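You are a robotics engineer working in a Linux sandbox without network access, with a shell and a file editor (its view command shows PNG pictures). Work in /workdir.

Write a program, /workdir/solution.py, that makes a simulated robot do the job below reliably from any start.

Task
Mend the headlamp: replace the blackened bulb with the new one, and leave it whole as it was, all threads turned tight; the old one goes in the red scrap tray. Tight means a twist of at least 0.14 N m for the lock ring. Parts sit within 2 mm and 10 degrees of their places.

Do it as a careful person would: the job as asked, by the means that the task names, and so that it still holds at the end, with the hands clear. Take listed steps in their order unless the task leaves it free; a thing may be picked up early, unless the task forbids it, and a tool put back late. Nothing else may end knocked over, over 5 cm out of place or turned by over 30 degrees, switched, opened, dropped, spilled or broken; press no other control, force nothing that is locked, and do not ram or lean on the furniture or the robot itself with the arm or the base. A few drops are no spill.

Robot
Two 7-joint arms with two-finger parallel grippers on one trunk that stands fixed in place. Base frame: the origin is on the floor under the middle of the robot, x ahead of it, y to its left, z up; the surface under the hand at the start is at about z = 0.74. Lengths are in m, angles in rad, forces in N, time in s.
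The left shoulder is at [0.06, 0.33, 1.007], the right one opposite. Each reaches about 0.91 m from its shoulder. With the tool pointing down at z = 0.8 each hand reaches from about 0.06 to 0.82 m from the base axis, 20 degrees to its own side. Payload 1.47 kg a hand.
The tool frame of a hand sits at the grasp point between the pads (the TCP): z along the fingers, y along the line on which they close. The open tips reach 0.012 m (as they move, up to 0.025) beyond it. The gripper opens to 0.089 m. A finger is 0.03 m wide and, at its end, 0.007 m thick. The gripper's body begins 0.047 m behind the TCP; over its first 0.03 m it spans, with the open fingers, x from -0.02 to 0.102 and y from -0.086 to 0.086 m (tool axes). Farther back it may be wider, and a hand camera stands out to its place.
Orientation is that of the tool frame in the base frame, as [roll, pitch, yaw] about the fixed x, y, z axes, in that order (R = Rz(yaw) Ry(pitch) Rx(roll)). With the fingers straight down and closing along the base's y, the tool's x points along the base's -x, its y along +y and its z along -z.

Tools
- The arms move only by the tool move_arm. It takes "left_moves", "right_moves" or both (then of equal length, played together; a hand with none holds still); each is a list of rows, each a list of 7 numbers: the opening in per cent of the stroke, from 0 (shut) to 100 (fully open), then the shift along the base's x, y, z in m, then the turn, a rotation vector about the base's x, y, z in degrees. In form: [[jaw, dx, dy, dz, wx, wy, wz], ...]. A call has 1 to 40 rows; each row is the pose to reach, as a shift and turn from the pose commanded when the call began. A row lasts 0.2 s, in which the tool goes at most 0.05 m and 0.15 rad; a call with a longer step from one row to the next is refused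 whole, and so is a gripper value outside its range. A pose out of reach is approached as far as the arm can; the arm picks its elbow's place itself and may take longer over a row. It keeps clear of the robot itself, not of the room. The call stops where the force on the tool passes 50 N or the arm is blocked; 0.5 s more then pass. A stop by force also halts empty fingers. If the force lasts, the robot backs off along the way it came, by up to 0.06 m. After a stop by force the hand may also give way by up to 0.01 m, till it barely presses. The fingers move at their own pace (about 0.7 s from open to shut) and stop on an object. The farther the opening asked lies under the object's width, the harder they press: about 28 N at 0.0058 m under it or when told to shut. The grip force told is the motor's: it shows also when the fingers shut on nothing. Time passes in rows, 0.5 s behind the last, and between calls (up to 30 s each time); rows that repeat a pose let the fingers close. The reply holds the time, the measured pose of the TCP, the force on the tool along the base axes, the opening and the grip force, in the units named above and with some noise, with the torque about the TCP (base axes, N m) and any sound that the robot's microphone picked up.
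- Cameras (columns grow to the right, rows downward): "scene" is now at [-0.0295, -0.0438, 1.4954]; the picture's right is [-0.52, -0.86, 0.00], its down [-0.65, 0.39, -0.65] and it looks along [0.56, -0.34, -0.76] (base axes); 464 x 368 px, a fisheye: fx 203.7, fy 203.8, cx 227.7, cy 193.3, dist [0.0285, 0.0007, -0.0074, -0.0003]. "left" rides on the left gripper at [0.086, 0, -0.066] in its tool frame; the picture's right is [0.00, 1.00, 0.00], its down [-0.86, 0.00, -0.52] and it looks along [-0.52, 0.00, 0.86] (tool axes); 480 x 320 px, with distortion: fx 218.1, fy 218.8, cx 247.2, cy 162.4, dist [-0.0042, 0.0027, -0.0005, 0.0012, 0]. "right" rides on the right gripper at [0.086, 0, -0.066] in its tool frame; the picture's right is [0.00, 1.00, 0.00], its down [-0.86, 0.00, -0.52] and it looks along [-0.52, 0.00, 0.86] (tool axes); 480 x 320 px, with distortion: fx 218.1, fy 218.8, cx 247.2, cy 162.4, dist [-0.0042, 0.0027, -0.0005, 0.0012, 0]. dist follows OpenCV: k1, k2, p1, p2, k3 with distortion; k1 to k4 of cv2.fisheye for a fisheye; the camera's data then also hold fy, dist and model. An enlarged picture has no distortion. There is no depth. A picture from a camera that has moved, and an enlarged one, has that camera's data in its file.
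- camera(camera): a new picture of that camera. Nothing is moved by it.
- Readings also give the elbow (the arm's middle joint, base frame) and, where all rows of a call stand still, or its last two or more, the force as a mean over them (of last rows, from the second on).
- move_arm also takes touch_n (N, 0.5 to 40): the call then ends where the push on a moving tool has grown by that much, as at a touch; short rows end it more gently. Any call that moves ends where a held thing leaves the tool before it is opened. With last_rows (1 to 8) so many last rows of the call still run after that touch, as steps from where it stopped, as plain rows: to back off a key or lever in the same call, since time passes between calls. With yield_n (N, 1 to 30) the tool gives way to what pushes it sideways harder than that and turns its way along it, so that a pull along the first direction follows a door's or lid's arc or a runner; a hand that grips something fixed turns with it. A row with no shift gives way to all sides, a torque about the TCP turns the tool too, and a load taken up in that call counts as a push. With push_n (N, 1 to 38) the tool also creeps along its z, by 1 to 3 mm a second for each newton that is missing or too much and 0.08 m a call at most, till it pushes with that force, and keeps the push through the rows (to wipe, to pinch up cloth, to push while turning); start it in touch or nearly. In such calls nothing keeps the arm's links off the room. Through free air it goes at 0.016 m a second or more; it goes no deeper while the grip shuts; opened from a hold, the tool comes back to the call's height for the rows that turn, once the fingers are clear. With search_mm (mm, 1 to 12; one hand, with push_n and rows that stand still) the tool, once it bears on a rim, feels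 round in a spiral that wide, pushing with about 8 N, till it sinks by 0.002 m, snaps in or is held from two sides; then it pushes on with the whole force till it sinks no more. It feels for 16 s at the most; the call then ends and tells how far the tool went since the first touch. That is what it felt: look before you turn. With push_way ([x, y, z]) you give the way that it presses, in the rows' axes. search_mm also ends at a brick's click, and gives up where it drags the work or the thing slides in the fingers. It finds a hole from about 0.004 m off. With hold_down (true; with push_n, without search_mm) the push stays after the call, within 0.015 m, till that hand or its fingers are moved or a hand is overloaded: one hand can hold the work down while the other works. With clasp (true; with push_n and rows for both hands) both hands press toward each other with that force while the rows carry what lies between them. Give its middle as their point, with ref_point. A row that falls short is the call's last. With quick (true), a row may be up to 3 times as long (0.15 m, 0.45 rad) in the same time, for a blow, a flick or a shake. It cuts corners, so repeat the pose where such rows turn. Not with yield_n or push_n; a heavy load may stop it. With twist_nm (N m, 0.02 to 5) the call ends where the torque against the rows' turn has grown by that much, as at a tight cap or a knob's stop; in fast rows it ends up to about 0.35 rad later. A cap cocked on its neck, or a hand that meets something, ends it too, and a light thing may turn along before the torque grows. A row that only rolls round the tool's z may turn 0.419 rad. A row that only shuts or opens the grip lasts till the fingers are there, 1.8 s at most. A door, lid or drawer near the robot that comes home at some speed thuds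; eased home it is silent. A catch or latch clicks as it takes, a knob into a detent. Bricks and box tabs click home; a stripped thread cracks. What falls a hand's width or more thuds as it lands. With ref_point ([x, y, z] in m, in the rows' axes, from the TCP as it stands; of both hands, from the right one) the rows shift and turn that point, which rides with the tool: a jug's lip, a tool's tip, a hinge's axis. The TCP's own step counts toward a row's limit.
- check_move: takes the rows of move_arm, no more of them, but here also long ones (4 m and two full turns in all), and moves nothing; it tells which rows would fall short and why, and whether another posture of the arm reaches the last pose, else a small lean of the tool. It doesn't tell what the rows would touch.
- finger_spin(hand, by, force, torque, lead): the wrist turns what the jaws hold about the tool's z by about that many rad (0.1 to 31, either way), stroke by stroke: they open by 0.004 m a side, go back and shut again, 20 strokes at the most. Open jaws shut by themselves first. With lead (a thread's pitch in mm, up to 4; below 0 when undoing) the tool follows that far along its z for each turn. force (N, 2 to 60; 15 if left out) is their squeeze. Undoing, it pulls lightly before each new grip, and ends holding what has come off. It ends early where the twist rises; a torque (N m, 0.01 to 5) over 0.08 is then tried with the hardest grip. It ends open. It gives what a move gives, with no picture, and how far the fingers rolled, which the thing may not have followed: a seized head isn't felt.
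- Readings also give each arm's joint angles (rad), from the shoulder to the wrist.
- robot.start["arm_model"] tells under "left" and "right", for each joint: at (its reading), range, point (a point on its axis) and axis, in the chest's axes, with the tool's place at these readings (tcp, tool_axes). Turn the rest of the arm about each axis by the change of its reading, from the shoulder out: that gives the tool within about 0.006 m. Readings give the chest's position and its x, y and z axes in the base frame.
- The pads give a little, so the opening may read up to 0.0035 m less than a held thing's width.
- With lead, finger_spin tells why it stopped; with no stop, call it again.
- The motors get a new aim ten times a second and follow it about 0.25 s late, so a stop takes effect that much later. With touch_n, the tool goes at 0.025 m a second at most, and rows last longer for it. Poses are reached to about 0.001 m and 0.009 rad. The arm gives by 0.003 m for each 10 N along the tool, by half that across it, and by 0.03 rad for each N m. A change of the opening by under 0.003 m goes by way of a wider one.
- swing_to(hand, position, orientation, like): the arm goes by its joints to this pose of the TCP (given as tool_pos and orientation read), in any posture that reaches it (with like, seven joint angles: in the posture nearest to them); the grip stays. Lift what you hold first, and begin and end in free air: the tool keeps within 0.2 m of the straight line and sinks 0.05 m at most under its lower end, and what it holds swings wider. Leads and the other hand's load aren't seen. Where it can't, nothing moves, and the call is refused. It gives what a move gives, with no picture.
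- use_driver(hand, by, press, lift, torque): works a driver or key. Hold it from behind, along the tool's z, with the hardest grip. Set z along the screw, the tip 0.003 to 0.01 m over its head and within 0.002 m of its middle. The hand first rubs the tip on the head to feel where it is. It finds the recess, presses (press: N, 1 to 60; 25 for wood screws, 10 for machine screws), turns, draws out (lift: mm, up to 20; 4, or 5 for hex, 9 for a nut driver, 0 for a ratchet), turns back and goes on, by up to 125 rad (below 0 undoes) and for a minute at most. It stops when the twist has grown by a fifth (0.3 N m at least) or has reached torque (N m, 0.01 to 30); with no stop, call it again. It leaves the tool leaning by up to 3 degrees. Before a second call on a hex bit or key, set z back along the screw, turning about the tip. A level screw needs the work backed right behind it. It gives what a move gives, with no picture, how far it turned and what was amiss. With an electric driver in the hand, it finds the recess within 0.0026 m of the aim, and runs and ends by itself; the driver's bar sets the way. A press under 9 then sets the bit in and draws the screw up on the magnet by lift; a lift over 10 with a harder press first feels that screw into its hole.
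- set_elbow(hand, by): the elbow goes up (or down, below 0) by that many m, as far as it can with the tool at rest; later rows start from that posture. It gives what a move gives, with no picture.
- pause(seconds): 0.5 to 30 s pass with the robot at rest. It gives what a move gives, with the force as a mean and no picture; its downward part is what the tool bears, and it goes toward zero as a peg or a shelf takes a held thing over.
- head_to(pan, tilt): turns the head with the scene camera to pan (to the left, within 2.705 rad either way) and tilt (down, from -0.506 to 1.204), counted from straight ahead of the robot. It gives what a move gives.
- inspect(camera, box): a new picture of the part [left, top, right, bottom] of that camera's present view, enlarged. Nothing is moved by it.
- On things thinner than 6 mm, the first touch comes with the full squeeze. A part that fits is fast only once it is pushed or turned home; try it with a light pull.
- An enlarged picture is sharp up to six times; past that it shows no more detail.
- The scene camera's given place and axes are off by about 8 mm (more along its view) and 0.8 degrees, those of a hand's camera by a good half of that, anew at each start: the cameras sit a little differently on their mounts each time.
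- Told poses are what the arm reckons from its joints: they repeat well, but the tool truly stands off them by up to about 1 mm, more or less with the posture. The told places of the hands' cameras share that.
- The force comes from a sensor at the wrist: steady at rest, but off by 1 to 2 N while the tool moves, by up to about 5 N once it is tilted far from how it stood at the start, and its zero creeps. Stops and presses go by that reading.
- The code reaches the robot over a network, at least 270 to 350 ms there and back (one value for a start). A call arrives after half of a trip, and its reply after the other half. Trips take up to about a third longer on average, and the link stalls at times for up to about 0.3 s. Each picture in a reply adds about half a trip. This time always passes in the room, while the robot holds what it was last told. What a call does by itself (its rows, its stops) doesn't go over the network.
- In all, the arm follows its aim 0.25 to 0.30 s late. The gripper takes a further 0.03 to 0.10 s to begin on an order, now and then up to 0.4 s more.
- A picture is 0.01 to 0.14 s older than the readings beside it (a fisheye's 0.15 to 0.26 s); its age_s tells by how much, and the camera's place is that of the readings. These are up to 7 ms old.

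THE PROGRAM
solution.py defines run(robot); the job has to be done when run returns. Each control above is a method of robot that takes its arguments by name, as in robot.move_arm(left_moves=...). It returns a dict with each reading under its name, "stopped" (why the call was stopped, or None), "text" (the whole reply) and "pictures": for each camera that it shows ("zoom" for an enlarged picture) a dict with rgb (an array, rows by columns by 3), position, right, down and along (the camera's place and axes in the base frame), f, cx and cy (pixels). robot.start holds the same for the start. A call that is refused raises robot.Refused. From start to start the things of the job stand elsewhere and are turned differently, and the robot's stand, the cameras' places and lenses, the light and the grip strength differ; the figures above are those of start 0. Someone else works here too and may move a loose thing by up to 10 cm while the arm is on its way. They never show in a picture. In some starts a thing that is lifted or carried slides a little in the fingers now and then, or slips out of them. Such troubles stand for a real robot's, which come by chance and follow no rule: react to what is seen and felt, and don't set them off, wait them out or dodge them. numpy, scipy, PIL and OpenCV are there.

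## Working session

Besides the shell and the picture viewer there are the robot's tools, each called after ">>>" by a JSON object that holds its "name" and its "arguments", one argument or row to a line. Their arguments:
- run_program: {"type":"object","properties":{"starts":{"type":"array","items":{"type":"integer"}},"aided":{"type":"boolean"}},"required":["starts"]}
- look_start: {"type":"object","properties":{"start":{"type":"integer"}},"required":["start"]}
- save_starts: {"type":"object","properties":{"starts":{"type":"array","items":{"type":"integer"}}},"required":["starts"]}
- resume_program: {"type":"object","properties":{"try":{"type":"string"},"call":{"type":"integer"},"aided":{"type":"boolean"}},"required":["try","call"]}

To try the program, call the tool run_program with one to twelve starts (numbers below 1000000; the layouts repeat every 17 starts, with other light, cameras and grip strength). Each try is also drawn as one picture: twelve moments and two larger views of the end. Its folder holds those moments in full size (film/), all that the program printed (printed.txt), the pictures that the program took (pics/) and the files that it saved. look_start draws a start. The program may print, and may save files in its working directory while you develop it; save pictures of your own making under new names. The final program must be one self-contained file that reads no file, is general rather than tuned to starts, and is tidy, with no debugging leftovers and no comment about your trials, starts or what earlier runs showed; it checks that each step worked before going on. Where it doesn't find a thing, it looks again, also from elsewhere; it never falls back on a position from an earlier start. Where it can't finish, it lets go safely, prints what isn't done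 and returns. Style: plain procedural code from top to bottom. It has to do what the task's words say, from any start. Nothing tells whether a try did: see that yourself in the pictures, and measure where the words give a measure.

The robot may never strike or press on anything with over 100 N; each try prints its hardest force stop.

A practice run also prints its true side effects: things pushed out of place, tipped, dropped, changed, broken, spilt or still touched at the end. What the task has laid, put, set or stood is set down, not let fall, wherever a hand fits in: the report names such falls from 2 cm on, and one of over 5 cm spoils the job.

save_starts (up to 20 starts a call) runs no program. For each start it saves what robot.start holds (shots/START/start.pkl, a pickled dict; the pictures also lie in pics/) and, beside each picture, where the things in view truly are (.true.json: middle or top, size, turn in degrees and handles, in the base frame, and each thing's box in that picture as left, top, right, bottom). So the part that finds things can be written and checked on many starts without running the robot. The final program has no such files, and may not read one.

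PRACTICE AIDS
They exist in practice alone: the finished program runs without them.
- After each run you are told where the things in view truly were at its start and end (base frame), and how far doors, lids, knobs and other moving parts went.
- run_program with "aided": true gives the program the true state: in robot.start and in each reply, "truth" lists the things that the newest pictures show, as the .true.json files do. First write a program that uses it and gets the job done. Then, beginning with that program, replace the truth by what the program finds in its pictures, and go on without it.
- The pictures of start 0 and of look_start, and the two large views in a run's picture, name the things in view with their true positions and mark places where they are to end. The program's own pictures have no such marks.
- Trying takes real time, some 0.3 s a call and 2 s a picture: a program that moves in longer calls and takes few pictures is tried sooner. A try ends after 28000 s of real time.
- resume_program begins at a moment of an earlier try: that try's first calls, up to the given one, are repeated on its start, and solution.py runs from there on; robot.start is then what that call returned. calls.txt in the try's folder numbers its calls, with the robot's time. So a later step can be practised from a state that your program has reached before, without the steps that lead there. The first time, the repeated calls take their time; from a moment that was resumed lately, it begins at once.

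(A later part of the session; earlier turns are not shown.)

```bash
cd /workdir && cat src/f_work.py; cat dev/tail.py dev/build.sh dev/show.sh dev/resume.py
```

```text
# ---------------------------------------------------------------- planning a grip

@lru_cache
def grip(name, slant):
    """Tool pose in a part's frame, slanted about the closing line, with the fingers 2 mm over its floor."""
    tip = finger_reach(PARTS[name]["width"])
    pose = turn(y=slant) @ FINGERS_DOWN @ shift(6 * MM * np.sin(np.radians(slant)), 0, 8 * MM - tip)
    pad = [(way * x * MM, 0, tip - back * MM) for way in (1, -1) for x, back in ((10, 0), (15.5, 7), (15.5, 28))]
    return shift(z=PARTS[name]["floor"] + 2 * MM - apply(pose, pad)[:, 2].min()) @ pose


def effort(hand, name, pose):
    """How awkward it is to take or leave the part with the tool at this pose; infinite if it cannot be done."""
    leaning = tilt(pose @ FINGERS_DOWN)
    if leaning > 58 or not in_reach(hand, pose):
        return np.inf
    above, back = shift(z=HOVER) @ pose, pose @ shift(z=-STAND_OFF)
    if not all(in_reach(hand, other, 7 * MM) for other in (above, back)):
        return np.inf
    if any(near(other, unreached, 0.03, 20) for other in (above, back) for unreached in state["unreached"]):
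        return np.inf
    points = gripper(round(PARTS[name]["width"] / MM) + 16)["points"]
    gap = min(clearance(apply(other, points), but=[name]) for other in (pose, above))
    return np.inf if gap < 0.5 * MM else 0.3 * leaning + 2 * max(0, 12 - gap / MM) + 0.02 * abs(roll(hand, pose) - 150)


def plan(name, goals, exact=None):
    """Choose a hand, a grip and a goal for a part.

    The goals are pairs of cost and pose, and leave the part's turn about its own axis open. An exact
    goal fixes that too, and is taken if it can be done easily.
    """
    plans = [(np.inf,)]
    for hand in SIDE:
        for slant in sorted(SLANTS, key=abs) if name != "ring" else [0]:
            if abs(slant) * 0.3 > min(plans, key=first)[0]:
                break
            held = grip(name, slant)
            taking = {angle: 0.3 * abs(slant) + effort(hand, name, things[name] @ turn(z=angle) @ held)
                      for angle in range(0, 360, 10)}
            angle = min(taking, key=taking.get)
            if taking[angle] == np.inf:
                continue
            plans += [(taking[angle] + cost + effort(hand, name, goal @ held), hand, turn(z=angle) @ held,
                       goal @ turn(z=-angle)) for cost, goal in goals]
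            plans += [(taking[angle] + effort(hand, name, exact @ turn(z=angle) @ held), hand, turn(z=angle) @ held, exact)
                      for angle in taking if exact is not None and taking[angle] < np.inf]
    best = min(plans, key=first)
    if best[0] == np.inf:
        raise Setback(f"there is no way to take hold of the {name}")
    return best[1:]


def first(items):
    return items[0]


SLANTS = [way * slant for way in (1, -1) for slant in (8, 16, 25, 35, 45, 55, 65, 75, 85, 95)] + [0]


def resting(name, point, leanings, cost):
    """Goals with the part's middle over a point on a level surface, at these leanings in all directions."""
    goals = []
    for leaning, towards in grid(leanings, range(0, 360, 20)):
        pose = turn(z=towards) @ turn(y=leaning)
        points = apply(pose, SHAPES[name]["points"])
        low, high = points.min(0), points.max(0)
        goals.append((cost(abs(leaning)), shift(*point - np.r_[(low + high)[:2] / 2, low[2]]) @ pose))
    return goals


def free_place(name):
    """A bare place on the table near the lamp, well away from everything else."""
    lamp = place(things["lamp"])
    points = grid(np.arange(0.38, 0.62, 0.01), span(0.35, 0.01), [TABLE])
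    room = [area.query(points[:, :2])[0] / 0.09 for area, _ in state["clutter"]]
    room += [length((points - place(pose))[:, :2]) / {"lamp": 0.2, "tray": 0.17}.get(other, 0.14)
             for other, pose in things.items() if other != name]
    from_shoulder = length(points - SHOULDER[nearer_hand(lamp)])
    return points[(3 * np.minimum(np.min(room, 0), 1) - length(points - lamp) - 2 * np.maximum(from_shoulder, 0.66)).argmax()]


def parking(name, cost=0):
    """Goals on the bare table: upright, or for a bulb lying down."""
    return resting(name, free_place(name), [79, -79] if SHAPES[name] is BULB else [0], lambda leaning: cost)


def on_lamp(seat, cost=0):
    return [(cost, things["lamp"] @ seat @ turn(z=angle)) for angle in range(0, 360, 10)]


# ---------------------------------------------------------------- handling

def grasp(hand, name, held):
    """Take hold of a part with this grip, after a last look from close by."""
    part = PARTS[name]
    use_hand(hand)
    travel(hand, things[name] @ held @ shift(z=-STAND_OFF))
    set_opening(hand, part["width"] + 0.016)
    state["seen"].discard(name)
    pose, support = glance(hand, name, things[name], 5 * MM, [3, 3, 0.1, 0.3, 0.3, 1])
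    if support < part["support"] or not near(pose, things[name], 6 * MM, 5):
        raise Setback(f"the {name} is no longer where it was")
    things[name] = pose
    move(hand, pose @ held @ shift(z=-STAND_OFF))
    if move(hand, pose @ held, step=0.008, touch_n=8):
        raise Setback(f"the fingers met something on their way to the {name}")
    move(hand, pose @ held)
    set_opening(hand, 0.0)
    if abs(reading(hand, "width") - part["width"]) > 3.5 * MM:
        raise Setback(f"the fingers did not close on the {name}")
    state["held"], state["in hand"] = name, inverse(tool(hand)) @ pose


def lift(hand, force=15):
    """Draw the held part straight up. Returns whether it came."""
    top = shift(z=HOVER) @ tool(hand)
    if move(hand, shift(z=0.012) @ tool(hand), step=0.002, touch_n=force):
        return False
    move(hand, top, step=0.015)
    return True


def measure_in_hand(hand):
    """See how the held part sits in the fingers, as it may have slid."""
    name = state["held"]
    pose, support = glance(hand, name, tool(hand) @ state["in hand"], 8 * MM, [5, 5, 5, 6, 6, 6])
    if support > PARTS[name]["support"]:
        state["in hand"] = inverse(tool(hand)) @ pose


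def tool_for(goal, height=0.0):
    return shift(z=height) @ goal @ inverse(state["in hand"])


def hover_over(hand, goal):
    travel(hand, tool_for(goal, HOVER))
    measure_in_hand(hand)


def lower(hand, goal, force=3):
    """Bring the held part down on its goal till it touches. Returns how far above the goal it then is."""
    move(hand, tool_for(goal, HOVER - 0.004))
    if not move(hand, tool_for(goal, 0.012), step=0.006, touch_n=force + 2):
        move(hand, tool_for(goal, 0.012))
        move(hand, tool_for(goal, -0.004), step=0.001, touch_n=force)
    return height_over(hand, goal)


def height_over(hand, goal):
    return (tool(hand) @ state["in hand"] - goal)[2, 3]


def release(hand):
    """Let go, and draw the fingers back."""
    name, state["held"] = state["held"], None
    things[name] = tool(hand) @ state["in hand"]
    set_opening(hand, PARTS[name]["width"] + 0.016)
    move(hand, tool(hand) @ shift(z=-STAND_OFF), step=0.01)


def set_down(hand, goal):
    hover_over(hand, goal)
    lower(hand, goal)
    release(hand)


def twist(hand, angle, step, lead=0.0, **options):
    """Turn the held part about the upright through its middle, anticlockwise from above, rising by the lead."""
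    middle = shift(*place(tool(hand) @ state["in hand"]))
    angles = np.linspace(0, angle, int(abs(angle) / step) + 2)[1:]
    return play(hand, [shift(z=lead * part / 360) @ middle @ turn(z=part) @ inverse(middle) @ tool(hand)
                       for part in angles], **options)


def room_to_turn(hand, way):
    """How far the hand can still turn anticlockwise (way 1) or clockwise (way -1)."""
    return max(0.0, 158 - way * SIDE[hand] * np.degrees(reading(hand, "joint angles")[6]))


def wind_back(hand, way):
    """Open, turn back as far as the wrist goes, and grip the ring afresh for a stroke this way."""
    state["held"] = None
    set_opening(hand, PARTS["ring"]["width"] + 0.012)
    twist(hand, -way * room_to_turn(hand, -way), 8)
    set_opening(hand, 0.0)
    if abs(reading(hand, "width") - PARTS["ring"]["width"]) > 3.5 * MM:
        raise Setback("the fingers did not close on the ring")
    state["held"] = "ring"


def recover(hand):
    """After a setback: put down what is still held, and bring the hand up into free air."""
    name = state["held"]
    if name and reading(hand, "width") > PARTS[name]["width"] - 6 * MM:
        set_down(hand, min(parking(name), key=lambda goal: effort(hand, name, tool_for(goal[1])))[1])
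    elif name:
        things[name], state["held"] = tool(hand) @ state["in hand"], None
    set_opening(hand, max(state["opening"][hand], float(reading(hand, "width")) + 0.016))
    move(hand, tool(hand) @ shift(z=-0.03), step=0.01)


# ---------------------------------------------------------------- the steps of the job

PITCH = 2.4 * MM
TIGHT = 0.22


def off_lamp(name):
    return length((things[name] - things["lamp"])[:2, 3]) > 0.12


def seated(name, seat, far, angle=5):
    error = inverse(things["lamp"] @ seat) @ things[name]
    return length(place(error)) < far and tilt(error) < angle


def find_lamp():
    """The boot shows where the lamp is; the lamp's turn follows later from the old bulb's tabs."""
    find("boot")
    things["lamp"] = things["socket"] = shift(*place(things["boot"])) @ inverse(SEAT["boot"])
    things["boot"] = things["lamp"] @ SEAT["boot"]
    note_clutter()


def take_off_boot():
    hand, held, goal = plan("boot", parking("boot"))
    grasp(hand, "boot", held)
    if not lift(hand, 30):
        release(hand)
        raise Setback("the boot does not come off")
    set_down(hand, goal)


def take_off_ring():
    hand, held, goal = plan("ring", parking("ring"))
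    grasp(hand, "ring", held)
    for _ in range(5):
        if not off_lamp("ring") and room_to_turn(hand, 1) < 250:
            wind_back(hand, 1)
        twist(hand, room_to_turn(hand, 1), 8, PITCH)
        gripping = tool(hand)
        if lift(hand, 5):
            return set_down(hand, goal)
        move(hand, gripping)
    release(hand)
    raise Setback("the ring does not come off")


def scrap_old_bulb():
    def in_tray():
        return resting("old bulb", place(things["tray"]), [way * leaning for way in (1, -1) for leaning in (78, 64, 50, 30)],
                       lambda leaning: 78 - leaning)

    hand, held, goal = plan("old bulb", in_tray() + parking("old bulb", 150))
    grasp(hand, "old bulb", held)
    if not lift(hand):
        release(hand)
        raise Setback("the old bulb is stuck")
    set_down(hand, goal)


def fit_new_bulb():
    seat = things["lamp"] @ SEAT["bulb"]
    hand, held, goal = plan("new bulb", on_lamp(SEAT["bulb"], 40) + parking("new bulb", 150), seat)
    grasp(hand, "new bulb", held)
    if not lift(hand):
        release(hand)
        raise Setback("the new bulb is stuck")
    if length(place(goal) - place(seat)) > 0.01:
        return set_down(hand, goal)
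    hover_over(hand, goal)
    socket, support = glance(hand, "socket", things["lamp"], 4 * MM, [3, 3, 0.3, 0.02, 0.02, 3])
    if support > 0.3:
        goal = socket @ inverse(things["lamp"]) @ goal
    lower(hand, goal, 5)
    release(hand)


def fit_ring():
    raise GiveUp("not written")


def work_on(name, step, done):
    """Repeat a step till a look at the part shows that it is done."""
    for _ in range(7):
        try:
            if name not in state["seen"]:
                find(name)
            if done():
                return
            step()
        except Setback as setback:
            print("Setback:", setback)
            recover(state["hand"])
    raise GiveUp(f"the {name} could not be put in its place")


def mend_lamp():
    survey()
    find_lamp()
    find("new bulb")
    work_on("boot", take_off_boot, lambda: off_lamp("boot"))
    things["ring"] = things["lamp"] @ SEAT["ring"]
    state["seen"].add("ring")
    work_on("ring", take_off_ring, lambda: off_lamp("ring"))
    things["old bulb"] = things["lamp"] @ SEAT["bulb"]
    find("old bulb")
    things["lamp"] = things["socket"] = shift(*place(things["old bulb"])) @ turn(z=bearing(things["old bulb"][:3, 0])) @ inverse(SEAT["bulb"])
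    work_on("old bulb", scrap_old_bulb, lambda: length((things["old bulb"] - things["tray"])[:2, 3]) < 0.06)
    work_on("new bulb", fit_new_bulb, lambda: seated("new bulb", SEAT["bulb"], 1.8 * MM))


def run(robot_to_use):
    global robot
    robot = robot_to_use
    things.clear()
    state.update({"reply": robot.start, "opening": dict.fromkeys(SIDE, STROKE), "held": None, "clutter": [],
                  "calibrated": set(), "seen": set(), "unreached": [], "hand": "left", "lens": dict(robot.start["pictures"])})
    state["mount"] = {hand: inverse(tool(hand)) @ told_camera(robot.start["pictures"][hand]) for hand in SIDE}
    try:
        mend_lamp()
    except GiveUp as reason:
        print("Not done:", reason)


# ================= dev logging
import time as _time, pickle as _pickle, traceback as _tb
_log=None; _n=[0]
np.set_printoptions(precision=1,suppress=True,linewidth=200)
def L(*a):
    global _log
    if _log is None: _log=open('log.txt','w')
    print('%6.1f c%d'%(state['reply']['time'],_n[0]),*a,file=_log); _log.flush()
def P(p):
    r,y=lean_and_yaw(p); return '%s tilt %.1f@%.0f yaw %.1f'%(place(p)*1000,tilt(p),bearing(p[:3,2]),y)
class _R:
    def __init__(s,r): s.r=r; s.start=r.start; s.Refused=r.Refused
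    def __getattr__(s,k):
        def f(**a):
            _n[0]+=1; x=getattr(s.r,k)(**a)
            if k in('move_arm','pause','finger_spin','set_elbow'):
                h='left' if 'left_moves' in a else 'right' if 'right_moves' in a else a.get('hand',state['hand']); state['reply']=x; T=tool(h)
                t=x['text']; heard=t[t.index('heard'):].split('\n')[0][:60] if 'heard' in t else ''
                L('   ',h[0],len(a.get(h+'_moves',[])),{q:v for q,v in a.items() if 'moves' not in q} or '',P(T@FINGERS_DOWN),'q3 %.0f q7 %.0f roll %.0f st %.0f w %.1f'%(*np.degrees(reading(h,'joint angles')[[2,6]]),roll(h,T),stretch(h,T)*1000,reading(h,'width')*1000),'F',reading(h,'contact_force'),'Mz %.3f'%reading(h,'wrist_torque')[2],x['stopped'] or '',heard,'SHORT' if 'as far as the arm' in t and k!='set_elbow' else '')
            return x
        return f
_locate=locate
def locate(shape,guesses,views,half,slack,others=()):
    t=_time.time(); pose,sup=_locate(shape,guesses,views,half,slack,others)
    nm={id(v):k for k,v in SHAPES.items()}.get(id(shape),'body').split()[-1]
    L('LOCATE',nm,len(guesses),len(views),P(pose),'sup %.2f'%sup,('moved %s %s'%((place(pose)-place(guesses[0]))*1000,rotation_vector(pose@inverse(guesses[0])))) if len(views)==1 else '','%.1fs'%(_time.time()-t))
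    ims=[]
    for v in views:
        im=v['rgb'].copy()
        for u in project(v,apply(pose,outline(shape,pose,v,others)[:,:3])): cv2.circle(im,tuple(np.clip(np.round(u*16),-9999,99999).astype(int).tolist()),8,(0,255,0),-1,cv2.LINE_AA,4)
        ims.append(im)
    if nm!='body':
        cv2.imwrite('fit_%03d_%s.jpg'%(_n[0],nm),np.hstack([cv2.resize(i,(480,320)) for i in ims])[...,::-1])
    ids={id(v):k for k,v in SHAPES.items()}
    _pickle.dump(dict(shape=nm,guesses=guesses,views=[{k:v[k] for k in('camera','f','centre','rgb')} for v in views],half=half,slack=slack,pose=pose,sup=sup,others=[(ids.get(id(s),s if s['field'] is None else None),p) for s,p in others]),open('fit_%03d_%s.pkl'%(_n[0],nm),'wb'))
    return pose,sup
def _wrap(k):
    f=globals()[k]
    def g(*a,**kw):
        t=_time.time(); L('>',k,*[x for x in a if isinstance(x,(str,int,float))])
        if k in('plan','lower','find','work_on'): _pickle.dump(dict(things=things,state={q:v for q,v in state.items() if q not in('reply','lens')}),open('snap_%03d.pkl'%_n[0],'wb'))
        try: x=f(*a,**kw)
        except (Setback,GiveUp) as e:
            L('!!',k,e); raise
        if k=='plan': L('  plan',x[0],'tool',P(things[a[0]]@x[1]@FINGERS_DOWN),'slant %.0f'%tilt(x[1]@FINGERS_DOWN),'goal',P(x[2]),'%.1fs'%(_time.time()-t))
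        if k=='lower': L('  over %.1f'%(x*1000))
        if k=='finger_offset': L('  cal',place(x[0])*1000,round(x[1],2))
        if k=='measure_in_hand': L('  in hand',P(FINGERS_DOWN@state['in hand']))
        return x
    globals()[k]=g
for _k in 'plan grasp lift lower release find examine recover finger_offset measure_in_hand wind_back work_on'.split():
    if _k in globals(): _wrap(_k)
_run=run
def run(r):
    try: _run(_R(r))
    except Exception:
        L(_tb.format_exc()); raise
    finally:
        for k,p in things.items(): L('END',k,P(p))
        _pickle.dump(dict(things=things,state={k:v for k,v in state.items() if k not in('reply',)}),open('end.pkl','wb'))
#!/bin/bash
cd /workdir; cat src/*.py > final.py
if [ "$1" = final ]; then cp final.py solution.py; else cat final.py dev/tail.py $1 > solution.py; fi
python3 -c "import ast;ast.parse(open('/workdir/solution.py').read())" && python3 -c "import sys;sys.path.insert(0,'/workdir');import solution" && wc -l final.py
#!/bin/bash
# show.sh [-b] [run] : log of the last run; -b = brief (no move lines)
cd /workdir; B=; if [ "$1" = -b ]; then B=1; shift; fi
R=${1:-$(ls -dt runs/*/ | head -1)}; echo $R
if [ $B ]; then grep -v '^ *[0-9.]* c[0-9]*     ' $R/log.txt | cut -c1-190; else cut -c1-200 $R/log.txt; fi
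# usage: resume.py RUN SNAP BODYFILE -> builds solution.py that restores the snapshot and runs body()
import sys,pickle,base64,zlib,json,subprocess,numpy as np
run,snap,body=sys.argv[1:4]
S=pickle.load(open(f'/workdir/{run}/{snap}.pkl','rb')); S['state'].pop('head',None)
import glob
lens={}
from PIL import Image
for h in ('left','right','scene'):
    f=sorted(glob.glob(f'/workdir/{run}/pics/*_{h}.json'))[-1 if h=='scene' else 0]
    p=json.load(open(f)); p={k:np.array(v) if isinstance(v,list) else v for k,v in p.items()}; p['rgb']=np.zeros_like(np.array(Image.open(f[:-5]+'.png').convert('RGB'))); lens[h]=p
S['state']['lens']=lens
txt=f'''
import base64,zlib
def _run(r):
    global robot
    robot=r; S=_pickle.loads(zlib.decompress(base64.b64decode({base64.b64encode(zlib.compress(pickle.dumps(S)))!r})))
    things.update(S['things']); state.update(S['state']); r.r.camera(camera='left'); state['reply']=r.r.pause(seconds=0.5)
    body()
'''+open(body).read()
open('/tmp/res.py','w').write(txt); subprocess.run(['/workdir/dev/build.sh','/tmp/res.py'])
```

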